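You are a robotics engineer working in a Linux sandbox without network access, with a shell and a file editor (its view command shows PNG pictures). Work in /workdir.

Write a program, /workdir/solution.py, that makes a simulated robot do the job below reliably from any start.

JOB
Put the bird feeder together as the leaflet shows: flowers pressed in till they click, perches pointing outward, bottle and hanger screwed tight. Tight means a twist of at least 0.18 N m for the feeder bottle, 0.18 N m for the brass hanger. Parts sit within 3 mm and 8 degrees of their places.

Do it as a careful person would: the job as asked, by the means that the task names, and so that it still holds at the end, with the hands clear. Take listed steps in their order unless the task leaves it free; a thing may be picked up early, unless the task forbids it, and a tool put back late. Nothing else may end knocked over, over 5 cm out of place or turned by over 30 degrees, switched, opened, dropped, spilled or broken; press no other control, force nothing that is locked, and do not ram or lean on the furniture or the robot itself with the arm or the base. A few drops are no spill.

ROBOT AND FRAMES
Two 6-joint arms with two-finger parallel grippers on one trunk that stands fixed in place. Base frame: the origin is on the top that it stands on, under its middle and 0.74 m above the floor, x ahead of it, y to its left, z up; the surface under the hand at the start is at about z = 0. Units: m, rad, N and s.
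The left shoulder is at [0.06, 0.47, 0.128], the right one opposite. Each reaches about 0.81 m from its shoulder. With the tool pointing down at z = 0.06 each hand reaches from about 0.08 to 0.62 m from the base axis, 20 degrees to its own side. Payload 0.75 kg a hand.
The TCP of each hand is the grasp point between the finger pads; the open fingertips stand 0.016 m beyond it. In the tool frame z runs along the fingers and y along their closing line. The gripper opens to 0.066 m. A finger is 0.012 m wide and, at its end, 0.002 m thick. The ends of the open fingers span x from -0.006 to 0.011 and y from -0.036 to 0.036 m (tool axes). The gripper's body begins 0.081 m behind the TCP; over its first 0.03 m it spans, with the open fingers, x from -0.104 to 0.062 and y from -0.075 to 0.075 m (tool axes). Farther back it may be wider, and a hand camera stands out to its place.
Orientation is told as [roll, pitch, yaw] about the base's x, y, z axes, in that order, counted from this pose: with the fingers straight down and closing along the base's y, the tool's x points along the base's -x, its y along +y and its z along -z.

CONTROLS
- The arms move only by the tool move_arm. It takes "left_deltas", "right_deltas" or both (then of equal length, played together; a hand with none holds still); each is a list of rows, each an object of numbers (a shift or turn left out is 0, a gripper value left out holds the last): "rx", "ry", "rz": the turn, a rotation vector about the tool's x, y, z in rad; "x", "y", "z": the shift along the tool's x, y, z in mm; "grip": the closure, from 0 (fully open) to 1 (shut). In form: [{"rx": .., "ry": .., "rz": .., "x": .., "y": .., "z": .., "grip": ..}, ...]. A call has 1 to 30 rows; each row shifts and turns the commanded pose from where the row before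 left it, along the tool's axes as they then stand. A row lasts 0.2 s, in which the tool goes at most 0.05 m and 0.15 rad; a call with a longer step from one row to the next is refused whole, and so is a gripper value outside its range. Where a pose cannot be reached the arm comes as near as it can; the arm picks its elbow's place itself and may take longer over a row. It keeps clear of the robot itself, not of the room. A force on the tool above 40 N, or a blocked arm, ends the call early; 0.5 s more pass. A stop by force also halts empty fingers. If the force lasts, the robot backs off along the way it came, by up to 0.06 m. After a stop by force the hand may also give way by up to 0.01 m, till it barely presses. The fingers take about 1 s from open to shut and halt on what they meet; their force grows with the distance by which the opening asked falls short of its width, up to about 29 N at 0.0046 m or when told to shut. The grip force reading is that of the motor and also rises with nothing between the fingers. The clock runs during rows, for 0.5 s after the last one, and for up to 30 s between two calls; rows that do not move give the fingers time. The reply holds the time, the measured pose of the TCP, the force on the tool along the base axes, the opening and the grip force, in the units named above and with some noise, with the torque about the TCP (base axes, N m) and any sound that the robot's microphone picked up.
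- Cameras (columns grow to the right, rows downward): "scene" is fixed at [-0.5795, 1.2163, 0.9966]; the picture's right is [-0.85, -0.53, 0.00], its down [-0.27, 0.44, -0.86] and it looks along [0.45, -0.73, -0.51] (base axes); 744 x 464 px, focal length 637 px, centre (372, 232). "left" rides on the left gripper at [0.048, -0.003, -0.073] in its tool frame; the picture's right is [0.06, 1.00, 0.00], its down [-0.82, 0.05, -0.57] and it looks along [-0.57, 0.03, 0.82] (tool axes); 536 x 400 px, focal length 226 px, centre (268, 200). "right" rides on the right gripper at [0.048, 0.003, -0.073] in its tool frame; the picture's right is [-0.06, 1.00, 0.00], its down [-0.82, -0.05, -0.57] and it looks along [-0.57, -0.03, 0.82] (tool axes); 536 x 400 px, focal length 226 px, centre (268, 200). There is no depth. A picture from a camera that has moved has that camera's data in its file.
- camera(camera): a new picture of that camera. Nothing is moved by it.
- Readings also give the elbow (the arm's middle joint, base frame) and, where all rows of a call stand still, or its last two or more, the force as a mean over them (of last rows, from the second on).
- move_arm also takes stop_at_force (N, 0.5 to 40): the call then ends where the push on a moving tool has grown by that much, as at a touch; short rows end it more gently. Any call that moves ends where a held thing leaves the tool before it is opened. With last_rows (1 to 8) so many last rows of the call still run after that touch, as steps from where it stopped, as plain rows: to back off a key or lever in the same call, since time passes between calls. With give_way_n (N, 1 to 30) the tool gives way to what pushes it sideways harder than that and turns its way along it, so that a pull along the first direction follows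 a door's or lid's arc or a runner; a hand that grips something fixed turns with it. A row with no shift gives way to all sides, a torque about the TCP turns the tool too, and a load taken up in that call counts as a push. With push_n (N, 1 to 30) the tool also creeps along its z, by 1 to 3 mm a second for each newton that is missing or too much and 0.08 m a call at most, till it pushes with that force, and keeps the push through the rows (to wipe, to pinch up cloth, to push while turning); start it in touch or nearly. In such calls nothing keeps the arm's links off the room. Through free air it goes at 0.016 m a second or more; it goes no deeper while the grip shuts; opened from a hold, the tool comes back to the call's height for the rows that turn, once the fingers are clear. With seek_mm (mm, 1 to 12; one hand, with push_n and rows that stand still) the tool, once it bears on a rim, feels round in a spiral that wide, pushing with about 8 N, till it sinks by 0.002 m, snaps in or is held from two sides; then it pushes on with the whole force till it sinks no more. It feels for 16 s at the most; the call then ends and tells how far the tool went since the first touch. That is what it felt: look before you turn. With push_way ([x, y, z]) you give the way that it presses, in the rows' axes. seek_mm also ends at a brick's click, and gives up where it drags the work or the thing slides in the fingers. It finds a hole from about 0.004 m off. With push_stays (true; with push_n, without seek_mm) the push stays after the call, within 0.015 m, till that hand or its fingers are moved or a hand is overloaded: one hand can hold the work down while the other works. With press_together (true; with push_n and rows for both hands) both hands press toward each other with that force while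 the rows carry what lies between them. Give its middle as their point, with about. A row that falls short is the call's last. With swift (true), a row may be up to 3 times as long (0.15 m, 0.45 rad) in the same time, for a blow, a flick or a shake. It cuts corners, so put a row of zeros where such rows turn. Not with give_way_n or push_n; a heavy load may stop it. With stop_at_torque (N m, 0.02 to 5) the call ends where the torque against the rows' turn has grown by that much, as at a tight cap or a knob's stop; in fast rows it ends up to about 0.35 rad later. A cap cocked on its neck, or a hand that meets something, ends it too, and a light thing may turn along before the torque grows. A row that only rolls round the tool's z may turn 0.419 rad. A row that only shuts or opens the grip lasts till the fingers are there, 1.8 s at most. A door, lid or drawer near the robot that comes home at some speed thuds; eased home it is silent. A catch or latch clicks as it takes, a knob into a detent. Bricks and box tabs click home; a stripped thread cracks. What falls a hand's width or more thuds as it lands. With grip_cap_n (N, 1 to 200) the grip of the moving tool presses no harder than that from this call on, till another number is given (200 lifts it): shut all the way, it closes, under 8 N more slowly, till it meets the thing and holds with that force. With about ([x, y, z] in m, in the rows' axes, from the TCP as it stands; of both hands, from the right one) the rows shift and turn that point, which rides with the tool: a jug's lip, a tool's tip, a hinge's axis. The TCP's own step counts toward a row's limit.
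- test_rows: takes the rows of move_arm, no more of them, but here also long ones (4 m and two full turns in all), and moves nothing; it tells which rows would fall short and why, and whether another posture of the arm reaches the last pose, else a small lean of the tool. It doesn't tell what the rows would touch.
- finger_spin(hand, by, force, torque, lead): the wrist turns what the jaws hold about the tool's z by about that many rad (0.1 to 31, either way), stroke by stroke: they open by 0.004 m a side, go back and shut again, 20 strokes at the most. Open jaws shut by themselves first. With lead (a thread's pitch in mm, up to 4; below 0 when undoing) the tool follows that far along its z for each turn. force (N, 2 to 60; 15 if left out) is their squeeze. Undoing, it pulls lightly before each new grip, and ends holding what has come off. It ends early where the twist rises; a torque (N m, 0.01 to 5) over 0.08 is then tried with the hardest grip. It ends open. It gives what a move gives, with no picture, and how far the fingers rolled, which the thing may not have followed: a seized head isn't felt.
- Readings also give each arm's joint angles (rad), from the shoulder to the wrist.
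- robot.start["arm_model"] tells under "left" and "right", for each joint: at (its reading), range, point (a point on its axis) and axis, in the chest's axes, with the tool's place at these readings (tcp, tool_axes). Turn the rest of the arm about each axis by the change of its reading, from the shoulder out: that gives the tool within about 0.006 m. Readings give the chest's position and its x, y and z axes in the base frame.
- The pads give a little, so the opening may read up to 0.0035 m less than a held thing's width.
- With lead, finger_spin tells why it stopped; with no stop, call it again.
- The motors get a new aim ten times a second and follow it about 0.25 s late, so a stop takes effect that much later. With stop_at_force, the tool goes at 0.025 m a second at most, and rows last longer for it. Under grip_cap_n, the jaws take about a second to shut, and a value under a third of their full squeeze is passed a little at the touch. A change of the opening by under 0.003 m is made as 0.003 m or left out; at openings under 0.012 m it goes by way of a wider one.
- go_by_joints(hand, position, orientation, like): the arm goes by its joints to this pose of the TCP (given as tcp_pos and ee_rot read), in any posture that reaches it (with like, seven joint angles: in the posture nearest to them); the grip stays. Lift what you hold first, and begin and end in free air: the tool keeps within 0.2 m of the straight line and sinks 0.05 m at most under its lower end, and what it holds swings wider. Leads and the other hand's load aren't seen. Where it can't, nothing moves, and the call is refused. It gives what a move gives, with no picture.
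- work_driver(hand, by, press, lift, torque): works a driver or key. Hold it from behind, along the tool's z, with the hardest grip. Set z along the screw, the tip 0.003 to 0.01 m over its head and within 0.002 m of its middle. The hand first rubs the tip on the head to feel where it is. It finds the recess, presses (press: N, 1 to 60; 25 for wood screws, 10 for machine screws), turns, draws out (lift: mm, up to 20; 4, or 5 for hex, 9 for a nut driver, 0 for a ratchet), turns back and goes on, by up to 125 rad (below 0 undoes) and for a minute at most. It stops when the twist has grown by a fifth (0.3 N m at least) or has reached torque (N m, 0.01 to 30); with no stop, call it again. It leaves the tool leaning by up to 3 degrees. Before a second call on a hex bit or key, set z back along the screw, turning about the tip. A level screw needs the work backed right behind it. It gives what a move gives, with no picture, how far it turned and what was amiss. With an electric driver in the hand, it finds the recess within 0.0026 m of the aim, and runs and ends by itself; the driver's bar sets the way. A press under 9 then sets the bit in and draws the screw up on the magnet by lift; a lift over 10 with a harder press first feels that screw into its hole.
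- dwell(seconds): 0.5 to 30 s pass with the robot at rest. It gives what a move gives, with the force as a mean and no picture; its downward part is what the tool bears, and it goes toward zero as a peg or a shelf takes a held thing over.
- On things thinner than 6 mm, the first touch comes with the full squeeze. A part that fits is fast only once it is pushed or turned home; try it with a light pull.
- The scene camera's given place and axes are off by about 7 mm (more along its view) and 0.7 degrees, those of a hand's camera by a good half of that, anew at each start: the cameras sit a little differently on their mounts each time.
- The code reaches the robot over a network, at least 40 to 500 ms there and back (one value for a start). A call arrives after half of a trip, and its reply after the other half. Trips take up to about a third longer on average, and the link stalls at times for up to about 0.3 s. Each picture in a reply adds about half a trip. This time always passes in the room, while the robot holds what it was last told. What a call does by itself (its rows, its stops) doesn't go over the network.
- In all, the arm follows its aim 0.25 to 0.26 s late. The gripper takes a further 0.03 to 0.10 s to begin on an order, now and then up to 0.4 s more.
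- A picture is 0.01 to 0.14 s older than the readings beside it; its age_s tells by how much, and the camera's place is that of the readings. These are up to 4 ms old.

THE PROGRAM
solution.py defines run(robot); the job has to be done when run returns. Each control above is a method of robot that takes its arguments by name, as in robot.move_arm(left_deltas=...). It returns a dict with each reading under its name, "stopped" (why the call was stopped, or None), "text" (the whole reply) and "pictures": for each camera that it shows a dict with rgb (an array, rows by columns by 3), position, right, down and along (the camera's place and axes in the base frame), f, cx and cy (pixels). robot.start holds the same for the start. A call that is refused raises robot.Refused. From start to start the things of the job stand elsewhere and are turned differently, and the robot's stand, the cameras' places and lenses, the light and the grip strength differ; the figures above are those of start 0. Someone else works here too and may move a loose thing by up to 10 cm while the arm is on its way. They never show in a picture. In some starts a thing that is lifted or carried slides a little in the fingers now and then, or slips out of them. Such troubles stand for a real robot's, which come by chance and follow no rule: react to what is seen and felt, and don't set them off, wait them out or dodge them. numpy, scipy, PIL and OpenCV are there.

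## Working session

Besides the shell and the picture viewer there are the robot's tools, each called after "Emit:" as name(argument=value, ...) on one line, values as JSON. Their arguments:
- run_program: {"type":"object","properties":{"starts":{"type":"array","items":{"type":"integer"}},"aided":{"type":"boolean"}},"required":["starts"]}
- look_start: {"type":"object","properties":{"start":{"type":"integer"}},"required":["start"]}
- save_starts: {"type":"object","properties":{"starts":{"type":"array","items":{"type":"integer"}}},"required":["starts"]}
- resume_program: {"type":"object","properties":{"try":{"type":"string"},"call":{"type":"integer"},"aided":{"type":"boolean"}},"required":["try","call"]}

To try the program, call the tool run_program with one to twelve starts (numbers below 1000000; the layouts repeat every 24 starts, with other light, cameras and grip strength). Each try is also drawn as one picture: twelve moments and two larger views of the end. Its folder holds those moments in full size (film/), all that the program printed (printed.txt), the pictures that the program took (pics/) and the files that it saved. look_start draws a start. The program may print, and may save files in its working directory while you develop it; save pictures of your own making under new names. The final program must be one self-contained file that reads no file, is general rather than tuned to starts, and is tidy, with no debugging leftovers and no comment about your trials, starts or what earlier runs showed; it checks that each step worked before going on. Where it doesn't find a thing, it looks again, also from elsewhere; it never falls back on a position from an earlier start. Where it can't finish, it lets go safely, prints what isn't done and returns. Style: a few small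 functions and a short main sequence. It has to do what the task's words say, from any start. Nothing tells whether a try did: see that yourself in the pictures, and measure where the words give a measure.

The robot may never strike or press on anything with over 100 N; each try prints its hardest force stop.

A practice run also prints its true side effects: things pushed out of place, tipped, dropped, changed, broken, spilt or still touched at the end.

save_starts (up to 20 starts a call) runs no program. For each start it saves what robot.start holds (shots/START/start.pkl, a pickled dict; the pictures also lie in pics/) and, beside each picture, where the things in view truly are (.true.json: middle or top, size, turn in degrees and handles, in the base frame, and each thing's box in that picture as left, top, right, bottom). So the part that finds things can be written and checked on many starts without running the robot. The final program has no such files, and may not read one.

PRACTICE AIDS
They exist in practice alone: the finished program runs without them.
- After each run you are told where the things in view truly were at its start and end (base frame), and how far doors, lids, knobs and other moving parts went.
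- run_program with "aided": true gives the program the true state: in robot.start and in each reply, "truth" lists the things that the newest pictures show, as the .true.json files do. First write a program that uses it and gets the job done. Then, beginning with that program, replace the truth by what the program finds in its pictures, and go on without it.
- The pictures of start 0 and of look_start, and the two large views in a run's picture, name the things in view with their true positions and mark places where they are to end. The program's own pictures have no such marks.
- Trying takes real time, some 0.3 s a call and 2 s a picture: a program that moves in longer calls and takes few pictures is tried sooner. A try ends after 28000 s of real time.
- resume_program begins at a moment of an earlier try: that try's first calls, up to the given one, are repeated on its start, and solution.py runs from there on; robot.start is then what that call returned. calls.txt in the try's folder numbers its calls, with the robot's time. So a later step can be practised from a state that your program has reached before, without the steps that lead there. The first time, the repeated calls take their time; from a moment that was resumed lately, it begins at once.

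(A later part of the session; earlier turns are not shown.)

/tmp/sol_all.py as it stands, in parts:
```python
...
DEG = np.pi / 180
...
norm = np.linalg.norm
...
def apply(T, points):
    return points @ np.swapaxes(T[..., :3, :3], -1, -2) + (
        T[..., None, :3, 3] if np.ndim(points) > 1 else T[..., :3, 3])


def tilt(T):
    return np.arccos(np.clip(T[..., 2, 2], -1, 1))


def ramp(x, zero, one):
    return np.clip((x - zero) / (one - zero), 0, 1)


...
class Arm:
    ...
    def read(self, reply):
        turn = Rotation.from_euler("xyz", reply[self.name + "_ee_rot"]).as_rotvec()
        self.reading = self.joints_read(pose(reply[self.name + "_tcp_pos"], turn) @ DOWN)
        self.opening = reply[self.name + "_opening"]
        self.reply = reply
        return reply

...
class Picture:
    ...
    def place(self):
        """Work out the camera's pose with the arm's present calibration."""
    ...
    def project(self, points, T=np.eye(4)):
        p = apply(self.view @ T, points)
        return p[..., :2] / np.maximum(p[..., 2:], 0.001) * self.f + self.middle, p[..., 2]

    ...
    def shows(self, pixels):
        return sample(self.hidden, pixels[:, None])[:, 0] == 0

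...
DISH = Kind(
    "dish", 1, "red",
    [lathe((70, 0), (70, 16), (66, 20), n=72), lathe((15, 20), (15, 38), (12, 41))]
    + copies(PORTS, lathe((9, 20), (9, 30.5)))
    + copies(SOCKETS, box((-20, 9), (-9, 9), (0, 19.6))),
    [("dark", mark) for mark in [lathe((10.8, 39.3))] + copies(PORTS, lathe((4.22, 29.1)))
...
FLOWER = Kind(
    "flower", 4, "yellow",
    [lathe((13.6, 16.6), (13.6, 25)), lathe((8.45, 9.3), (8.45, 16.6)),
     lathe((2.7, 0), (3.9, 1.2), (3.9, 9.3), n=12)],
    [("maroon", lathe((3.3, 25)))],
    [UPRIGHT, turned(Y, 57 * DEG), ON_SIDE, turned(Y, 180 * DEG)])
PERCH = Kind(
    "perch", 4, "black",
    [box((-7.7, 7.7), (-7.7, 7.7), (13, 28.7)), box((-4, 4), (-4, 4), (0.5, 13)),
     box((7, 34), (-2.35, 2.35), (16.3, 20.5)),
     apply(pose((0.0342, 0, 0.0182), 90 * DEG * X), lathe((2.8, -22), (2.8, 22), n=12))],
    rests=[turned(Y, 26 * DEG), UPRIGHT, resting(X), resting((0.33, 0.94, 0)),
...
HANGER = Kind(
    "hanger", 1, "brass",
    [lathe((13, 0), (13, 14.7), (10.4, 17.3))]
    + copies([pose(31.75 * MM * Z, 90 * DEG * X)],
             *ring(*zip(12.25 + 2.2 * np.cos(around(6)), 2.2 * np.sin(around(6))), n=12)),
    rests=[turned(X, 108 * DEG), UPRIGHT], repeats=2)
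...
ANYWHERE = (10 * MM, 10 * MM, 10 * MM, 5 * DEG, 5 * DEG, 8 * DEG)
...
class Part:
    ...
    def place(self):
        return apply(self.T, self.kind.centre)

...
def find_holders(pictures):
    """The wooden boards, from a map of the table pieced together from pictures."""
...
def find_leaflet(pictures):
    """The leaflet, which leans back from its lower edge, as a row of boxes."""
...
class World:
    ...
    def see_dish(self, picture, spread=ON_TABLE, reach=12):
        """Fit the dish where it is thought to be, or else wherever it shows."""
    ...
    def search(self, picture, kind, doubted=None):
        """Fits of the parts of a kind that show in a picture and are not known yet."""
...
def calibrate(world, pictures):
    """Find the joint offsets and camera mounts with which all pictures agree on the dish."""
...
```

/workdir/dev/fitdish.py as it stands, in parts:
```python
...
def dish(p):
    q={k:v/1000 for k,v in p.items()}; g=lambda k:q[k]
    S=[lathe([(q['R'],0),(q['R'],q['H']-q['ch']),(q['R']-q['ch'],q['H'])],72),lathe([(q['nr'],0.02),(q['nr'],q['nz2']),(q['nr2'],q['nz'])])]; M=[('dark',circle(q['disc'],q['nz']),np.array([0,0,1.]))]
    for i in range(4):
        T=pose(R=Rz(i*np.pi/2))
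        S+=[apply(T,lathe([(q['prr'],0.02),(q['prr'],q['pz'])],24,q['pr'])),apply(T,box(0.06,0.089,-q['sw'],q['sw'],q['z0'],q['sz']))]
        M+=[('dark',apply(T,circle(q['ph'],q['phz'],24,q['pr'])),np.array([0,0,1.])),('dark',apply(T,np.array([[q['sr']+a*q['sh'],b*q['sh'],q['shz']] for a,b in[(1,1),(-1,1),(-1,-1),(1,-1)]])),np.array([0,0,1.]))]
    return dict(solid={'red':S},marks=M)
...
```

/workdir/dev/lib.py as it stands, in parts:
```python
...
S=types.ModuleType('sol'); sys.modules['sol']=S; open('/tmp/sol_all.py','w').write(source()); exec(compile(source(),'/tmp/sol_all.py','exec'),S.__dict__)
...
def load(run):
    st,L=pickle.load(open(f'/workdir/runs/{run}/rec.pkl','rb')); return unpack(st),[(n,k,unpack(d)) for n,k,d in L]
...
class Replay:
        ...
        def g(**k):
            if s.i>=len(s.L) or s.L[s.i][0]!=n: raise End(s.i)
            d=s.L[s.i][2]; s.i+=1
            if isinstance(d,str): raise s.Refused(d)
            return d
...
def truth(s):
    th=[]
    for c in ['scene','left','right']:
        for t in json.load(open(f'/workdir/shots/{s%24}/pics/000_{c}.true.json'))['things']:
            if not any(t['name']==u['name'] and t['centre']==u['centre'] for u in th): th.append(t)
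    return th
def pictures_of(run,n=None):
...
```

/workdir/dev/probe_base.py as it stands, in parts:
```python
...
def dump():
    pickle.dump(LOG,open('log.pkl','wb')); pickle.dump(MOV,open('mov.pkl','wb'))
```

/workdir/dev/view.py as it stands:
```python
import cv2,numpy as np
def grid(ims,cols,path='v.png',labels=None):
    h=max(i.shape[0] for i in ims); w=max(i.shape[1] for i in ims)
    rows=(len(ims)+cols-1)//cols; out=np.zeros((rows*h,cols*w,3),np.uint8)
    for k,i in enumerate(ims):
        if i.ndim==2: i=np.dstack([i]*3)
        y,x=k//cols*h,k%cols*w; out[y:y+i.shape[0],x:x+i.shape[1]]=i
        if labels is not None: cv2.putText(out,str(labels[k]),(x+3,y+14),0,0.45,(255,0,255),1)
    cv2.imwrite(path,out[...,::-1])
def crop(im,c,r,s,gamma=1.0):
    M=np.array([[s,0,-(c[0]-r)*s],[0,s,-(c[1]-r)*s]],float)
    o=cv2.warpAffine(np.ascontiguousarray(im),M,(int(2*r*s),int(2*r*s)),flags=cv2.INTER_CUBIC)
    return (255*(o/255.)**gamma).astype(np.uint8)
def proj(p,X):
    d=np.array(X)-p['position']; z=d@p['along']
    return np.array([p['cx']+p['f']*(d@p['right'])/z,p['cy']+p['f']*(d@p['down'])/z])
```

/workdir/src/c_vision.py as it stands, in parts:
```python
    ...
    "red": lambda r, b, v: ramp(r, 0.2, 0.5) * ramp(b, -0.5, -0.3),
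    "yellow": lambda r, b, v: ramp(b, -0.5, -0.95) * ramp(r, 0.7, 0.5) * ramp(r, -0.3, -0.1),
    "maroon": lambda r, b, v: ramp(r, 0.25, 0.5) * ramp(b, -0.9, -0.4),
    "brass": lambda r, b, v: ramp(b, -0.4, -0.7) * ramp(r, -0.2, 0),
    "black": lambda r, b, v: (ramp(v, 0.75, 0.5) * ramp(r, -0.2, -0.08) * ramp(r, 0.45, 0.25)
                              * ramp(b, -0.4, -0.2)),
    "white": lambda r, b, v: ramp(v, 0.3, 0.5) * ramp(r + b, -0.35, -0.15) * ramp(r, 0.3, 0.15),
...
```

View /tmp/sv5.png

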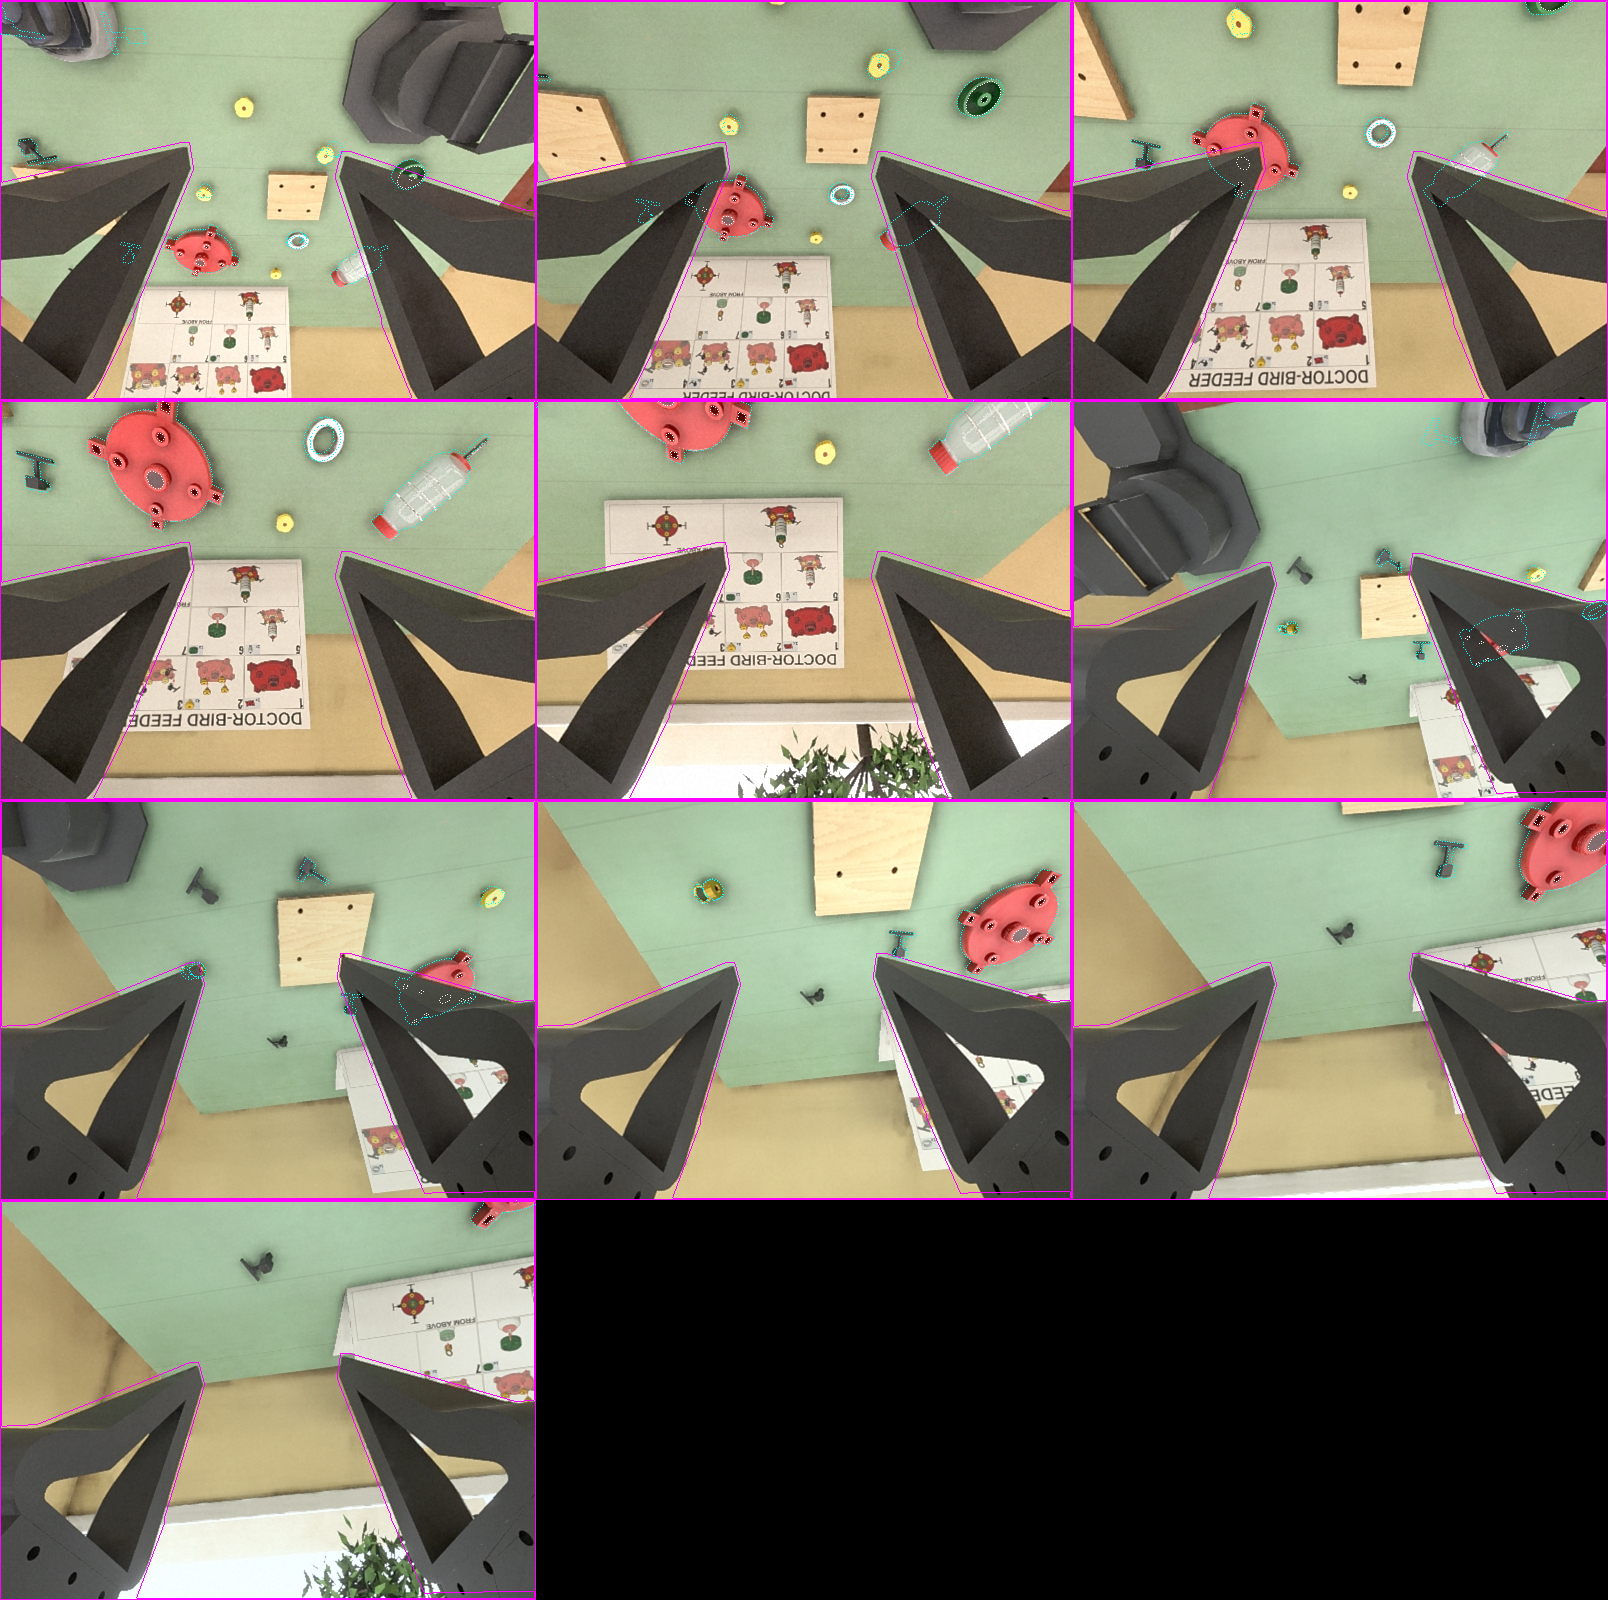

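```bash
cd /workdir/dev; cat > prep.py <<'EOF'
from lib import *; from sol import *
for s in map(int,sys.argv[1:]):
    w,P=pictures_of(f'008_start{s}',24)
    fits=[w.see_dish(p,ANYWHERE) for p in P[:10]]
    w.dish=Part(DISH,max(filter(None,fits),key=lambda f:f.support).T)
    calibrate(w,P[:10]); n=calibrate(w,P)
    pickle.dump(([(a.offset,a.mount) for a in w.arms],w.dish.T,find_leaflet(P),list(find_holders(P))),open(f'/tmp/cal{s}.pkl','wb'))
EOF
cat >> lib.py <<'EOF'
def prepared(s):
    w,P=pictures_of(f'008_start{s}',24); c,T,w.leaflet,w.holders=pickle.load(open(f'/tmp/cal{s}.pkl','rb')); w.dish=S.Part(S.DISH,T)
    for a,(o,m) in zip(w.arms,c): a.offset,a.mount=o,m
    for p in P: p.place()
    return w,P
EOF
(python prep.py 0 3 5 9 11 & python prep.py 12 13 15 20 4; wait)
cat > /tmp/c.py <<'EOF'
import sys; sys.path.insert(0,'/workdir/dev')
from lib import *; from sol import *
ims=[];lab=[]
for s in (0,3,5,9,11,12,13,15,20,4):
    w,P=prepared(s)
    for name,col in (('flower','yellow'),('perch','black')):
        c=[]
        for t in truth(s):
            if t['name'].endswith(name):
                best=[(p.project(np.array(t['centre']))[1]+norm(p.project(np.array(t['centre']))[0]-p.middle)*.0005,i) for i,p in enumerate(P) if p.shows(p.project(np.array(t['centre'])+.02*np.array([X,-X,Y,-Y]))[0]).all()]
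                if best: c.append((t,min(best)[1]))
        for t,i in c[:2]:
            p=P[i]; u=p.project(np.array(t['centre']))[0]
            a=crop(p.rgb,u,22,2.2); m=crop(np.dstack([p.colour(col)*255]*3).astype(np.uint8),u,22,2.2)
            ims.append(np.hstack([a,m])); lab.append(f'{s}{p.arm.name[0]}')
            x,y=u.astype(int); win=(p.rgb[max(y-12,0):y+12,max(x-12,0):x+12]*p.arm.balance+6).reshape(-1,3)
            r,b,v=np.log(win[:,0]/win[:,1]),np.log(win[:,2]/win[:,1]),win.max(1)/168
            k=np.argsort(b if name=='flower' else v)[:60]
            print(s,p.arm.name[0],name,'r %.2f b %.2f v %.2f'%(np.median(r[k]),np.median(b[k]),np.median(v[k])),p.arm.balance)
grid(ims,8,'/workdir/v.png',lab)
EOF
python /tmp/c.py
```

```text
0 l flower r 0.17 b -2.17 v 0.99 [1.204 1.209 1.167]
0 l flower r 0.18 b -1.73 v 0.98 [1.204 1.209 1.167]
0 r perch r -0.19 b -0.19 v 0.30 [1.    1.032 0.977]
0 r perch r -0.07 b -0.12 v 0.26 [1.    1.032 0.977]
3 l flower r 0.19 b -1.95 v 0.98 [1.215 1.191 1.156]
3 l flower r 0.16 b -1.43 v 1.72 [1.215 1.191 1.156]
3 r perch r -0.14 b -0.21 v 0.28 [1.226 1.296 1.326]
3 r perch r -0.05 b -0.04 v 0.25 [1.226 1.296 1.326]
5 l flower r -0.07 b -0.73 v 1.36 [0.818 0.91  0.913]
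5 l flower r -0.06 b -0.72 v 1.15 [0.818 0.91  0.913]
5 r perch r -0.12 b -0.11 v 0.32 [0.897 0.926 0.9  ]
5 r perch r -0.08 b -0.08 v 0.33 [0.897 0.926 0.9  ]
9 r flower r 0.17 b -1.98 v 1.02 [1.14  1.191 1.145]
9 r flower r 0.14 b -1.50 v 1.03 [1.14  1.191 1.145]
9 r perch r 0.05 b -0.03 v 0.31 [1.14  1.191 1.145]
9 r perch r -0.12 b -0.05 v 0.27 [1.14  1.191 1.145]
11 l flower r 0.12 b -1.25 v 1.05 [0.963 1.045 1.   ]
11 l flower r 0.09 b -1.18 v 1.14 [0.963 1.045 1.   ]
11 r perch r -0.06 b -0.08 v 0.28 [0.897 0.964 0.906]
11 r perch r -0.03 b -0.03 v 0.23 [0.897 0.964 0.906]
12 l flower r 0.11 b -1.10 v 1.49 [1.25  1.256 1.189]
12 l flower r 0.09 b -1.12 v 1.75 [1.25  1.256 1.189]
12 r perch r -0.07 b -0.10 v 0.27 [1.024 1.08  1.059]
12 r perch r -0.10 b -0.11 v 0.22 [1.024 1.08  1.059]
13 l flower r 0.15 b -1.64 v 1.22 [1.13  1.141 1.096]
13 l flower r 0.11 b -1.22 v 1.74 [1.13  1.141 1.096]
13 l perch r -0.13 b -0.16 v 0.25 [1.13  1.141 1.096]
13 r perch r -0.13 b -0.10 v 0.30 [1.066 1.087 1.024]
15 l flower r 0.17 b -1.68 v 0.95 [1.008 1.038 0.984]
15 l flower r -0.02 b -1.08 v 1.60 [1.008 1.038 0.984]
15 r perch r -0.06 b -0.08 v 0.26 [0.935 0.982 0.92 ]
15 r perch r -0.07 b -0.04 v 0.43 [0.935 0.982 0.92 ]
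20 l flower r 0.11 b -1.58 v 1.43 [1.057 1.045 1.016]
20 r flower r 0.11 b -1.31 v 1.42 [0.935 0.982 1.008]
20 r perch r 0.04 b -0.16 v 0.34 [0.935 0.982 1.008]
20 l perch r -0.12 b -0.13 v 0.38 [1.057 1.045 1.016]
4 l flower r 0.20 b -1.47 v 1.07 [1.04  1.045 1.05 ]
4 l flower r 0.16 b -1.50 v 0.95 [1.04  1.045 1.05 ]
4 r perch r -0.05 b -0.10 v 0.31 [1.057 1.073 1.05 ]
4 r perch r -0.16 b -0.16 v 0.30 [1.057 1.073 1.05 ]
```

View /workdir/v.png

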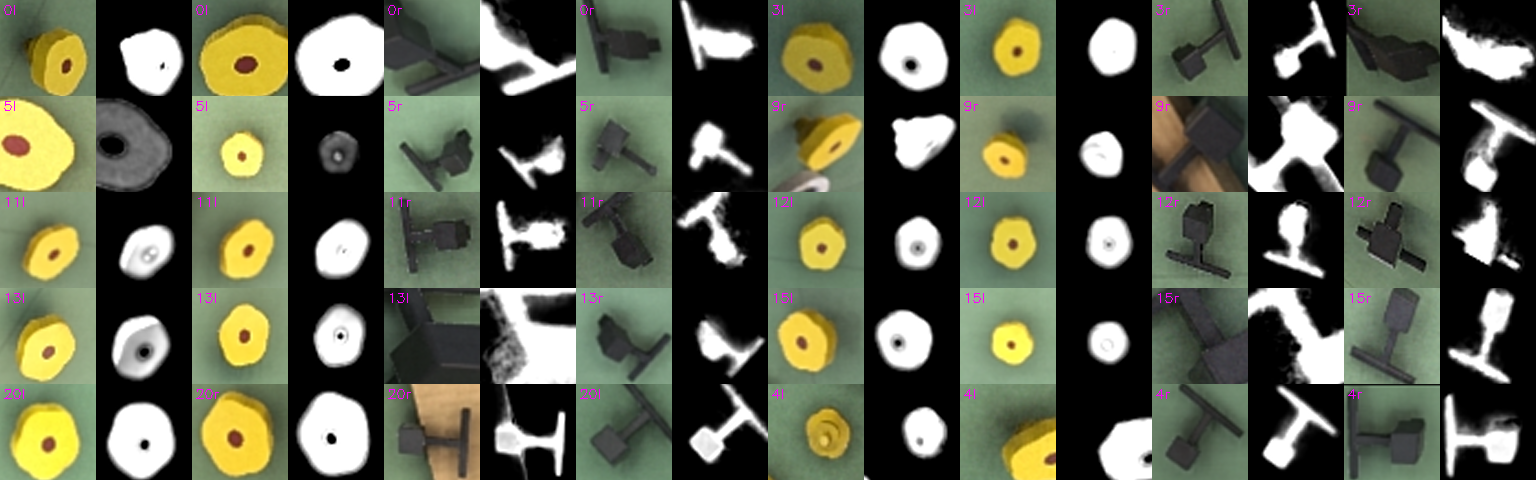

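```bash
cd /workdir; python - <<'EOF'
import re
p='src/c_vision.py'; s=open(p).read()
s=s.replace('''    "yellow": lambda r, b, v: ramp(b, -0.5, -0.95) * ramp(r, 0.7, 0.5) * ramp(r, -0.3, -0.1),
''','''    "yellow": lambda r, b, v: (ramp(b + np.maximum(r, 0), -0.42, -0.7) * ramp(r, 0.7, 0.5)
                               * ramp(r, -0.3, -0.15)),
''')
s=s.replace('''ramp(v, 0.75, 0.5) * ramp(r, -0.2, -0.08) * ramp(r, 0.45, 0.25)
                              * ramp(b, -0.4, -0.2))''','''ramp(v, 0.75, 0.5) * ramp(r - 0.35 * v, -0.36, -0.24)
                              * ramp(r, 0.45, 0.25) * ramp(b, -0.4, -0.2))''')
open(p,'w').write(s)
EOF
cat > /tmp/c.py <<'EOF'
import sys; sys.path.insert(0,'/workdir/dev')
from lib import *; from sol import *
for s in map(int,sys.argv[1:]):
    w,P=prepared(s); th=truth(s); print('==',s)
    for kind in (FLOWER,HANGER,PERCH):
        groups=[]
        for i,p in enumerate(P):
            for f in w.search(p,kind):
                c=apply(f.T,kind.centre); g=next((g for g in groups if norm(g[0]-c)<.03),None)
                if g is None: g=[c,[]]; groups.append(g)
                g[1].append('%d:t%.0f s%.0f q%.1f v%.1f'%(i,tilt(f.T)/DEG,f.support,f.quality,f.votes/f.area))
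        for c,l in groups:
            t=min(th,key=lambda t:norm(t['centre']-c)); print(kind.name,(c*1000).round(),t['name'][-6:],t['tilt'],round(norm(t['centre']-c)*1000),len(l),' | '.join(l[:5]))
EOF
python /tmp/c.py 5 3 > /tmp/o1 & python /tmp/c.py 13 11 > /tmp/o2; wait; cat /tmp/o1 /tmp/o2
```

```text
== 5
flower [111. 216.  13.] flower 0 5 3 0:t0 s21 q0.6 v0.4 | 10:t57 s16 q0.6 v0.6 | 16:t57 s18 q0.6 v0.4
flower [526. 289.  14.] flower 0 7 12 0:t90 s11 q0.5 v0.5 | 1:t90 s13 q0.6 v0.4 | 3:t0 s21 q0.6 v0.5 | 10:t0 s50 q0.6 v0.7 | 12:t57 s19 q0.6 v0.4
flower [184. 354.  12.] flower 0 4 7 1:t0 s24 q0.6 v0.8 | 10:t0 s25 q0.6 v0.8 | 15:t0 s18 q0.6 v0.8 | 16:t0 s14 q0.6 v0.9 | 17:t0 s15 q0.6 v0.8
flower [275. 135.  13.] flower 0 7 6 2:t0 s34 q0.8 v0.8 | 10:t90 s24 q0.7 v0.6 | 12:t90 s26 q0.7 v1.0 | 14:t0 s29 q0.6 v0.9 | 16:t90 s25 q0.7 v0.8
flower [ 337. -370.   12.] hanger 108 22 5 5:t180 s14 q0.6 v0.5 | 6:t57 s8 q0.5 v0.6 | 7:t180 s17 q0.5 v0.8 | 10:t57 s8 q0.4 v0.4 | 14:t57 s7 q0.5 v0.6
hanger [185. 357.  23.] flower 0 12 5 1:t1 s22 q0.4 v0.7 | 10:t108 s14 q0.4 v0.4 | 15:t108 s12 q0.6 v0.7 | 16:t108 s13 q0.5 v0.8 | 23:t0 s7 q0.4 v0.7
hanger [274. 132.  23.] flower 0 11 3 2:t1 s25 q0.4 v0.6 | 12:t0 s14 q0.5 v0.7 | 16:t109 s24 q0.5 v0.3
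hanger [ 334. -382.   10.] hanger 108 13 3 7:t109 s39 q0.6 v0.6 | 10:t108 s16 q0.5 v0.6 | 14:t108 s10 q0.5 v0.7
hanger [ 90. 213.  10.] flower 0 16 2 10:t108 s16 q0.4 v0.5 | 16:t108 s14 q0.4 v0.3
hanger [538. 299.  10.] flower 0 23 1 15:t108 s16 q0.4 v0.3
perch [ 201. -152.   15.]  perch 90 9 4 0:t90 s41 q0.7 v0.3 | 6:t90 s33 q0.7 v0.5 | 18:t91 s39 q0.7 v0.5 | 23:t90 s27 q0.6 v0.5
perch [491. -74.  15.]  perch 26 36 3 2:t90 s8 q0.5 v0.5 | 16:t26 s74 q0.8 v0.6 | 23:t26 s29 q0.6 v0.3
perch [27. 64. 14.] flower 0 170 1 5:t0 s14 q0.6 v0.5
perch [ 165. -448.   15.]  perch 26 132 2 6:t90 s14 q0.4 v0.4 | 6:t90 s6 q0.5 v0.7
perch [ 169. -484.   15.]  perch 26 168 1 6:t90 s9 q0.4 v0.6
perch [460. -74.  12.]  perch 26 9 2 18:t166 s14 q0.5 v0.5 | 21:t25 s68 q0.6 v0.5
== 3
flower [222. 200.  13.] flower 0 4 5 0:t0 s20 q0.6 v0.9 | 1:t0 s22 q0.6 v1.0 | 11:t0 s23 q0.6 v0.8 | 20:t57 s18 q0.6 v0.8 | 23:t57 s28 q0.7 v0.8
flower [440.  75.  14.] flower 0 4 7 0:t90 s18 q0.6 v0.8 | 2:t0 s17 q0.6 v0.9 | 3:t0 s26 q0.6 v1.0 | 7:t90 s14 q0.6 v0.9 | 8:t0 s31 q0.7 v0.9
flower [501. 294.  12.] flower 0 2 8 0:t0 s13 q0.5 v0.9 | 1:t90 s16 q0.7 v0.9 | 2:t0 s20 q0.6 v0.9 | 3:t0 s20 q0.6 v1.0 | 4:t0 s24 q0.6 v1.0
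flower [308. -88.  14.] flower 0 8 9 1:t90 s26 q0.7 v0.9 | 2:t1 s13 q0.6 v0.8 | 5:t90 s11 q0.6 v0.9 | 7:t57 s28 q0.6 v1.0 | 10:t0 s51 q0.6 v0.9
flower [ 140. -309.   14.] hanger 108 20 5 13:t90 s14 q0.4 v0.4 | 14:t90 s15 q0.5 v0.6 | 15:t180 s18 q0.4 v0.6 | 16:t57 s14 q0.5 v0.4 | 19:t180 s19 q0.5 v0.4
hanger [458.  67.  10.] flower 0 16 5 0:t108 s21 q0.6 v0.7 | 2:t0 s11 q0.6 v1.0 | 7:t108 s11 q0.6 v1.0 | 19:t108 s16 q0.5 v0.8 | 20:t108 s19 q0.5 v0.8
hanger [520. 294.  10.] flower 0 18 6 0:t108 s22 q0.6 v0.8 | 1:t109 s17 q0.5 v0.6 | 3:t0 s17 q0.4 v0.7 | 11:t108 s18 q0.5 v0.7 | 20:t108 s17 q0.6 v0.7
hanger [226. 199.  23.] flower 0 10 4 1:t1 s24 q0.5 v1.0 | 11:t108 s24 q0.5 v0.7 | 20:t108 s19 q0.5 v0.7 | 23:t108 s18 q0.4 v0.8
hanger [ 315. -102.   10.] flower 0 9 5 1:t108 s18 q0.4 v0.6 | 2:t108 s9 q0.6 v0.9 | 5:t108 s9 q0.5 v0.9 | 19:t108 s17 q0.4 v0.8 | 23:t108 s21 q0.5 v0.8
hanger [ 137. -302.   23.] hanger 108 18 7 6:t1 s23 q0.5 v0.3 | 13:t108 s38 q0.5 v0.5 | 14:t108 s36 q0.6 v0.6 | 15:t108 s46 q0.5 v0.5 | 16:t107 s37 q0.6 v0.5
perch [382. -26.   8.]  perch 26 0 2 8:t26 s54 q0.7 v0.3 | 20:t90 s9 q0.4 v0.3
perch [ 449. -559.    8.]  perch 26 3 2 8:t26 s44 q0.8 v0.6 | 9:t26 s42 q0.8 v0.7
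perch [-78.  51.  14.] r dish 0 301 1 11:t0 s10 q0.6 v0.5
perch [ 181. -370.    8.]  perch 26 2 1 22:t26 s45 q0.7 v0.3
== 13
flower [119. 290.  13.] flower 0 2 3 0:t0 s18 q0.6 v0.9 | 1:t0 s33 q0.8 v0.9 | 21:t57 s6 q0.4 v0.9
flower [225. 132.  13.] flower 0 13 7 0:t180 s13 q0.6 v0.9 | 1:t0 s21 q0.6 v0.9 | 6:t90 s29 q0.7 v0.9 | 10:t0 s40 q0.7 v0.8 | 15:t0 s17 q0.6 v0.7
flower [264. 193.  12.] flower 180 1 9 0:t180 s15 q0.5 v0.6 | 1:t180 s19 q0.6 v0.9 | 2:t180 s24 q0.7 v0.9 | 6:t180 s21 q0.7 v0.8 | 10:t180 s36 q0.6 v0.9
flower [ 498. -159.   14.] flower 0 8 14 2:t90 s24 q0.7 v0.8 | 3:t0 s9 q0.6 v0.8 | 5:t0 s15 q0.5 v0.7 | 6:t90 s16 q0.6 v0.8 | 7:t180 s20 q0.7 v0.9
flower [ 428. -457.   13.] hanger 108 25 3 5:t180 s14 q0.6 v0.4 | 8:t90 s16 q0.5 v0.6 | 22:t90 s11 q0.5 v0.6
hanger [122. 292.  23.] flower 0 12 2 0:t1 s24 q0.6 v0.8 | 1:t1 s24 q0.5 v1.0
hanger [222. 119.  10.] flower 0 19 2 0:t108 s10 q0.6 v0.9 | 1:t1 s21 q0.5 v0.8
hanger [263. 195.  23.] flower 180 11 3 2:t0 s22 q0.5 v0.9 | 6:t0 s16 q0.5 v0.7 | 11:t108 s10 q0.5 v0.8
hanger [ 508. -176.   10.] flower 0 15 8 2:t109 s26 q0.6 v0.7 | 5:t108 s24 q0.6 v0.5 | 6:t108 s17 q0.5 v0.6 | 11:t108 s32 q0.5 v0.8 | 12:t108 s15 q0.4 v0.8
hanger [218. 152.  10.] flower 0 18 3 6:t110 s23 q0.4 v0.6 | 15:t108 s14 q0.6 v0.9 | 21:t108 s16 q0.5 v0.5
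hanger [ 408. -459.   10.] hanger 108 5 3 7:t108 s25 q0.6 v0.5 | 8:t108 s50 q0.6 v0.6 | 22:t108 s34 q0.6 v0.7
hanger [110. 318.  10.] flower 0 29 1 21:t108 s9 q0.5 v0.8
perch [ 153. -133.    8.]  perch 26 4 5 0:t26 s31 q0.7 v0.5 | 6:t166 s40 q0.6 v0.4 | 13:t25 s26 q0.7 v0.6 | 14:t26 s91 q0.7 v0.7 | 22:t90 s12 q0.5 v0.8
perch [ 163. -331.    8.]  perch 26 5 6 6:t26 s52 q0.8 v0.4 | 12:t26 s37 q0.7 v0.3 | 13:t26 s12 q0.4 v0.5 | 15:t90 s11 q0.4 v0.4 | 18:t90 s11 q0.4 v0.4
perch [ 205. -470.    8.]  perch 26 4 1 6:t26 s45 q0.7 v0.4
== 11
flower [123. 339.  13.] flower 0 5 5 0:t0 s21 q0.6 v0.9 | 1:t180 s12 q0.6 v1.0 | 10:t0 s15 q0.6 v0.9 | 16:t0 s8 q0.5 v0.7 | 23:t57 s7 q0.4 v0.8
flower [294. 416.  13.] flower 0 18 8 0:t180 s6 q0.5 v0.6 | 1:t180 s24 q0.7 v0.9 | 2:t0 s26 q0.6 v1.0 | 11:t0 s18 q0.6 v0.5 | 16:t57 s20 q0.7 v0.7
flower [420. 482.  10.] flower 0 16 5 0:t57 s8 q0.5 v0.6 | 2:t0 s22 q0.6 v0.8 | 3:t0 s32 q0.6 v0.9 | 16:t57 s16 q0.7 v0.4 | 18:t57 s17 q0.7 v0.7
flower [485. 333.  14.] flower 0 2 9 0:t90 s13 q0.6 v0.7 | 1:t90 s16 q0.6 v0.7 | 2:t180 s20 q0.7 v0.8 | 3:t0 s21 q0.6 v0.9 | 4:t0 s28 q0.7 v0.8
flower [ 161. -194.   10.] hanger 108 8 3 5:t57 s12 q0.4 v0.6 | 10:t90 s6 q0.5 v0.4 | 23:t57 s17 q0.5 v0.6
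hanger [126. 341.  23.] flower 0 14 3 0:t1 s19 q0.4 v0.7 | 1:t0 s12 q0.6 v1.0 | 23:t108 s5 q0.5 v0.7
hanger [505. 337.  10.] flower 0 21 5 0:t108 s23 q0.6 v0.4 | 4:t0 s19 q0.5 v0.8 | 12:t108 s21 q0.5 v0.6 | 16:t108 s16 q0.5 v0.4 | 19:t108 s29 q0.5 v0.5
hanger [ 154. -198.   10.] hanger 108 4 5 5:t108 s34 q0.7 v0.6 | 6:t108 s42 q0.6 v0.6 | 10:t108 s10 q0.5 v0.7 | 14:t108 s7 q0.4 v0.4 | 23:t108 s21 q0.6 v0.7
hanger [ 99. 350.  10.] flower 0 25 1 10:t108 s11 q0.5 v0.9
hanger [416. 500.  10.] flower 0 23 2 16:t108 s14 q0.5 v0.3 | 18:t108 s15 q0.5 v0.6
hanger [285. 432.  10.] flower 0 25 3 16:t108 s16 q0.4 v0.5 | 18:t108 s9 q0.4 v0.7 | 23:t108 s18 q0.5 v0.4
perch [ 453. -143.   15.]  perch 26 12 9 2:t90 s9 q0.5 v0.4 | 7:t90 s9 q0.4 v0.5 | 9:t26 s37 q0.6 v0.4 | 10:t26 s21 q0.6 v0.4 | 14:t26 s27 q0.5 v0.3
perch [ 165. -371.    8.]  perch 26 7 3 5:t26 s31 q0.6 v0.3 | 6:t26 s42 q0.7 v0.5 | 14:t26 s17 q0.5 v0.5
perch [ 159. -281.    8.]  perch 26 4 2 6:t26 s42 q0.7 v0.5 | 14:t26 s27 q0.7 v0.3
perch [ 311. -276.    8.]  perch 26 4 1 22:t26 s37 q0.7 v0.4
```

```bash
cd /workdir; cat > /tmp/c.py <<'EOF'
import sys; sys.path.insert(0,'/workdir/dev')
from lib import *; from sol import *
ims=[];lab=[]
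for s in (0,3,5,9,11,12,13,15,20,4):
    w,P=prepared(s)
    for name in ('hanger','flower'):
        t=[t for t in truth(s) if t['name'].endswith(name)]
        if not t: continue
        t=max(t,key=lambda t:t['tilt'])
        best=sorted((p.project(np.array(t['centre']))[1]+norm(p.project(np.array(t['centre']))[0]-p.middle)*.0005,i) for i,p in enumerate(P) if p.shows(p.project(np.array(t['centre'])+.02*np.array([X,-X,Y,-Y]))[0]).all())
        o=[]
        for _,i in best[:3]:
            p=P[i]; u=p.project(np.array(t['centre']))[0]
            ims.append(crop(p.rgb,u,24,2.6)); lab.append(f'{s}{p.arm.name[0]}')
            x,y=u.astype(int); sl=np.s_[max(y-22,0):y+22,max(x-22,0):x+22]; win=(p.rgb[sl]*p.arm.balance+6)[p.colour('brass')[sl]>.8]
            if len(win)<5: continue
            r,b,v=np.log(win[:,0]/win[:,1]),np.log(win[:,2]/win[:,1]),win.max(1)/168
            o.append('r %.2f b %.2f v %.2f %.2f %.2f'%(np.median(r),np.median(b),*np.percentile(v,[15,50,85])))
        print(s,name,' | '.join(o))
grid(ims,12,'/workdir/v.png',lab)
EOF
python /tmp/c.py
```

```text
0 hanger r 0.19 b -1.03 v 0.50 0.90 1.43 | r 0.18 b -0.94 v 0.57 0.87 1.06 | r 0.20 b -0.92 v 0.62 0.78 0.93
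0 flower r 0.14 b -1.19 v 0.96 1.55 1.59 | r 0.13 b -1.29 v 0.84 1.53 1.59 | r 0.14 b -1.18 v 0.80 1.43 1.49
3 hanger r 0.20 b -0.98 v 0.61 0.89 1.28 | r 0.19 b -0.96 v 0.58 0.94 1.16 | r 0.18 b -1.01 v 0.52 0.83 1.11
3 flower r 0.13 b -1.08 v 0.95 1.20 1.24 | r 0.16 b -1.27 v 1.15 1.55 1.58 | r 0.13 b -1.26 v 1.03 1.76 1.79
5 hanger r 0.12 b -1.07 v 0.57 0.74 1.15 | r 0.13 b -1.09 v 0.54 0.64 1.04 | r 0.21 b -0.99 v 0.47 0.69 0.77
5 flower r 0.11 b -1.43 v 0.74 0.91 1.10 | r 0.11 b -1.27 v 0.86 0.97 1.09
9 hanger r 0.16 b -0.85 v 0.64 0.87 1.06 | r 0.13 b -1.04 v 0.51 0.65 0.86 | r 0.15 b -0.82 v 0.60 0.86 1.12
9 flower r 0.13 b -1.10 v 0.74 1.24 1.68 | r 0.15 b -1.08 v 0.86 1.44 2.01 | r 0.14 b -1.13 v 1.23 1.74 1.77
11 hanger r 0.16 b -0.93 v 0.48 0.73 1.02 | r 0.16 b -0.91 v 0.48 0.82 1.16
11 flower r 0.04 b -0.93 v 1.01 1.49 1.50 | r -0.01 b -0.85 v 1.05 1.50 1.53 | r 0.10 b -1.21 v 0.66 1.11 1.25
12 hanger r 0.18 b -1.03 v 0.44 0.72 1.24 | r 0.18 b -1.00 v 0.50 0.68 1.17 | r 0.17 b -1.02 v 0.43 0.59 1.24
12 flower r 0.09 b -0.98 v 1.20 1.75 1.78 | r 0.10 b -1.07 v 0.67 1.07 1.61 | r 0.09 b -0.92 v 1.23 1.74 1.76
13 hanger r 0.17 b -0.86 v 0.61 1.01 1.26 | r 0.19 b -0.86 v 0.60 0.89 1.14 | r 0.24 b -1.12 v 0.50 0.72 1.31
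13 flower r 0.17 b -1.15 v 1.00 1.50 1.68 | r 0.18 b -1.21 v 1.31 1.52 1.62 | r 0.17 b -1.26 v 0.55 1.08 1.52
15 hanger r 0.15 b -1.00 v 0.49 0.65 0.97 | r 0.16 b -0.91 v 0.57 0.83 1.24 | r 0.21 b -1.18 v 0.41 0.57 0.65
15 flower r 0.14 b -1.64 v 1.15 1.36 1.57 | r 0.14 b -1.08 v 0.71 1.12 1.47 | r 0.13 b -1.15 v 1.04 1.34 1.55
20 hanger r 0.17 b -1.07 v 0.45 0.55 0.88 | r 0.29 b -1.11 v 0.61 0.75 0.82 | r 0.28 b -1.02 v 0.76 0.91 0.95
20 flower r 0.13 b -1.27 v 0.90 1.21 1.30 | r 0.13 b -1.28 v 0.79 1.21 1.45 | r 0.14 b -1.31 v 0.92 1.12 1.17
4 hanger r 0.17 b -1.12 v 0.47 0.58 0.89 | r 0.19 b -1.07 v 0.49 0.66 0.84 | r 0.24 b -1.02 v 0.51 0.89 1.00
4 flower r 0.16 b -1.05 v 0.98 1.16 1.26 | r 0.17 b -1.08 v 0.67 1.08 1.26 | r 0.15 b -1.05 v 0.86 1.09 1.25
```

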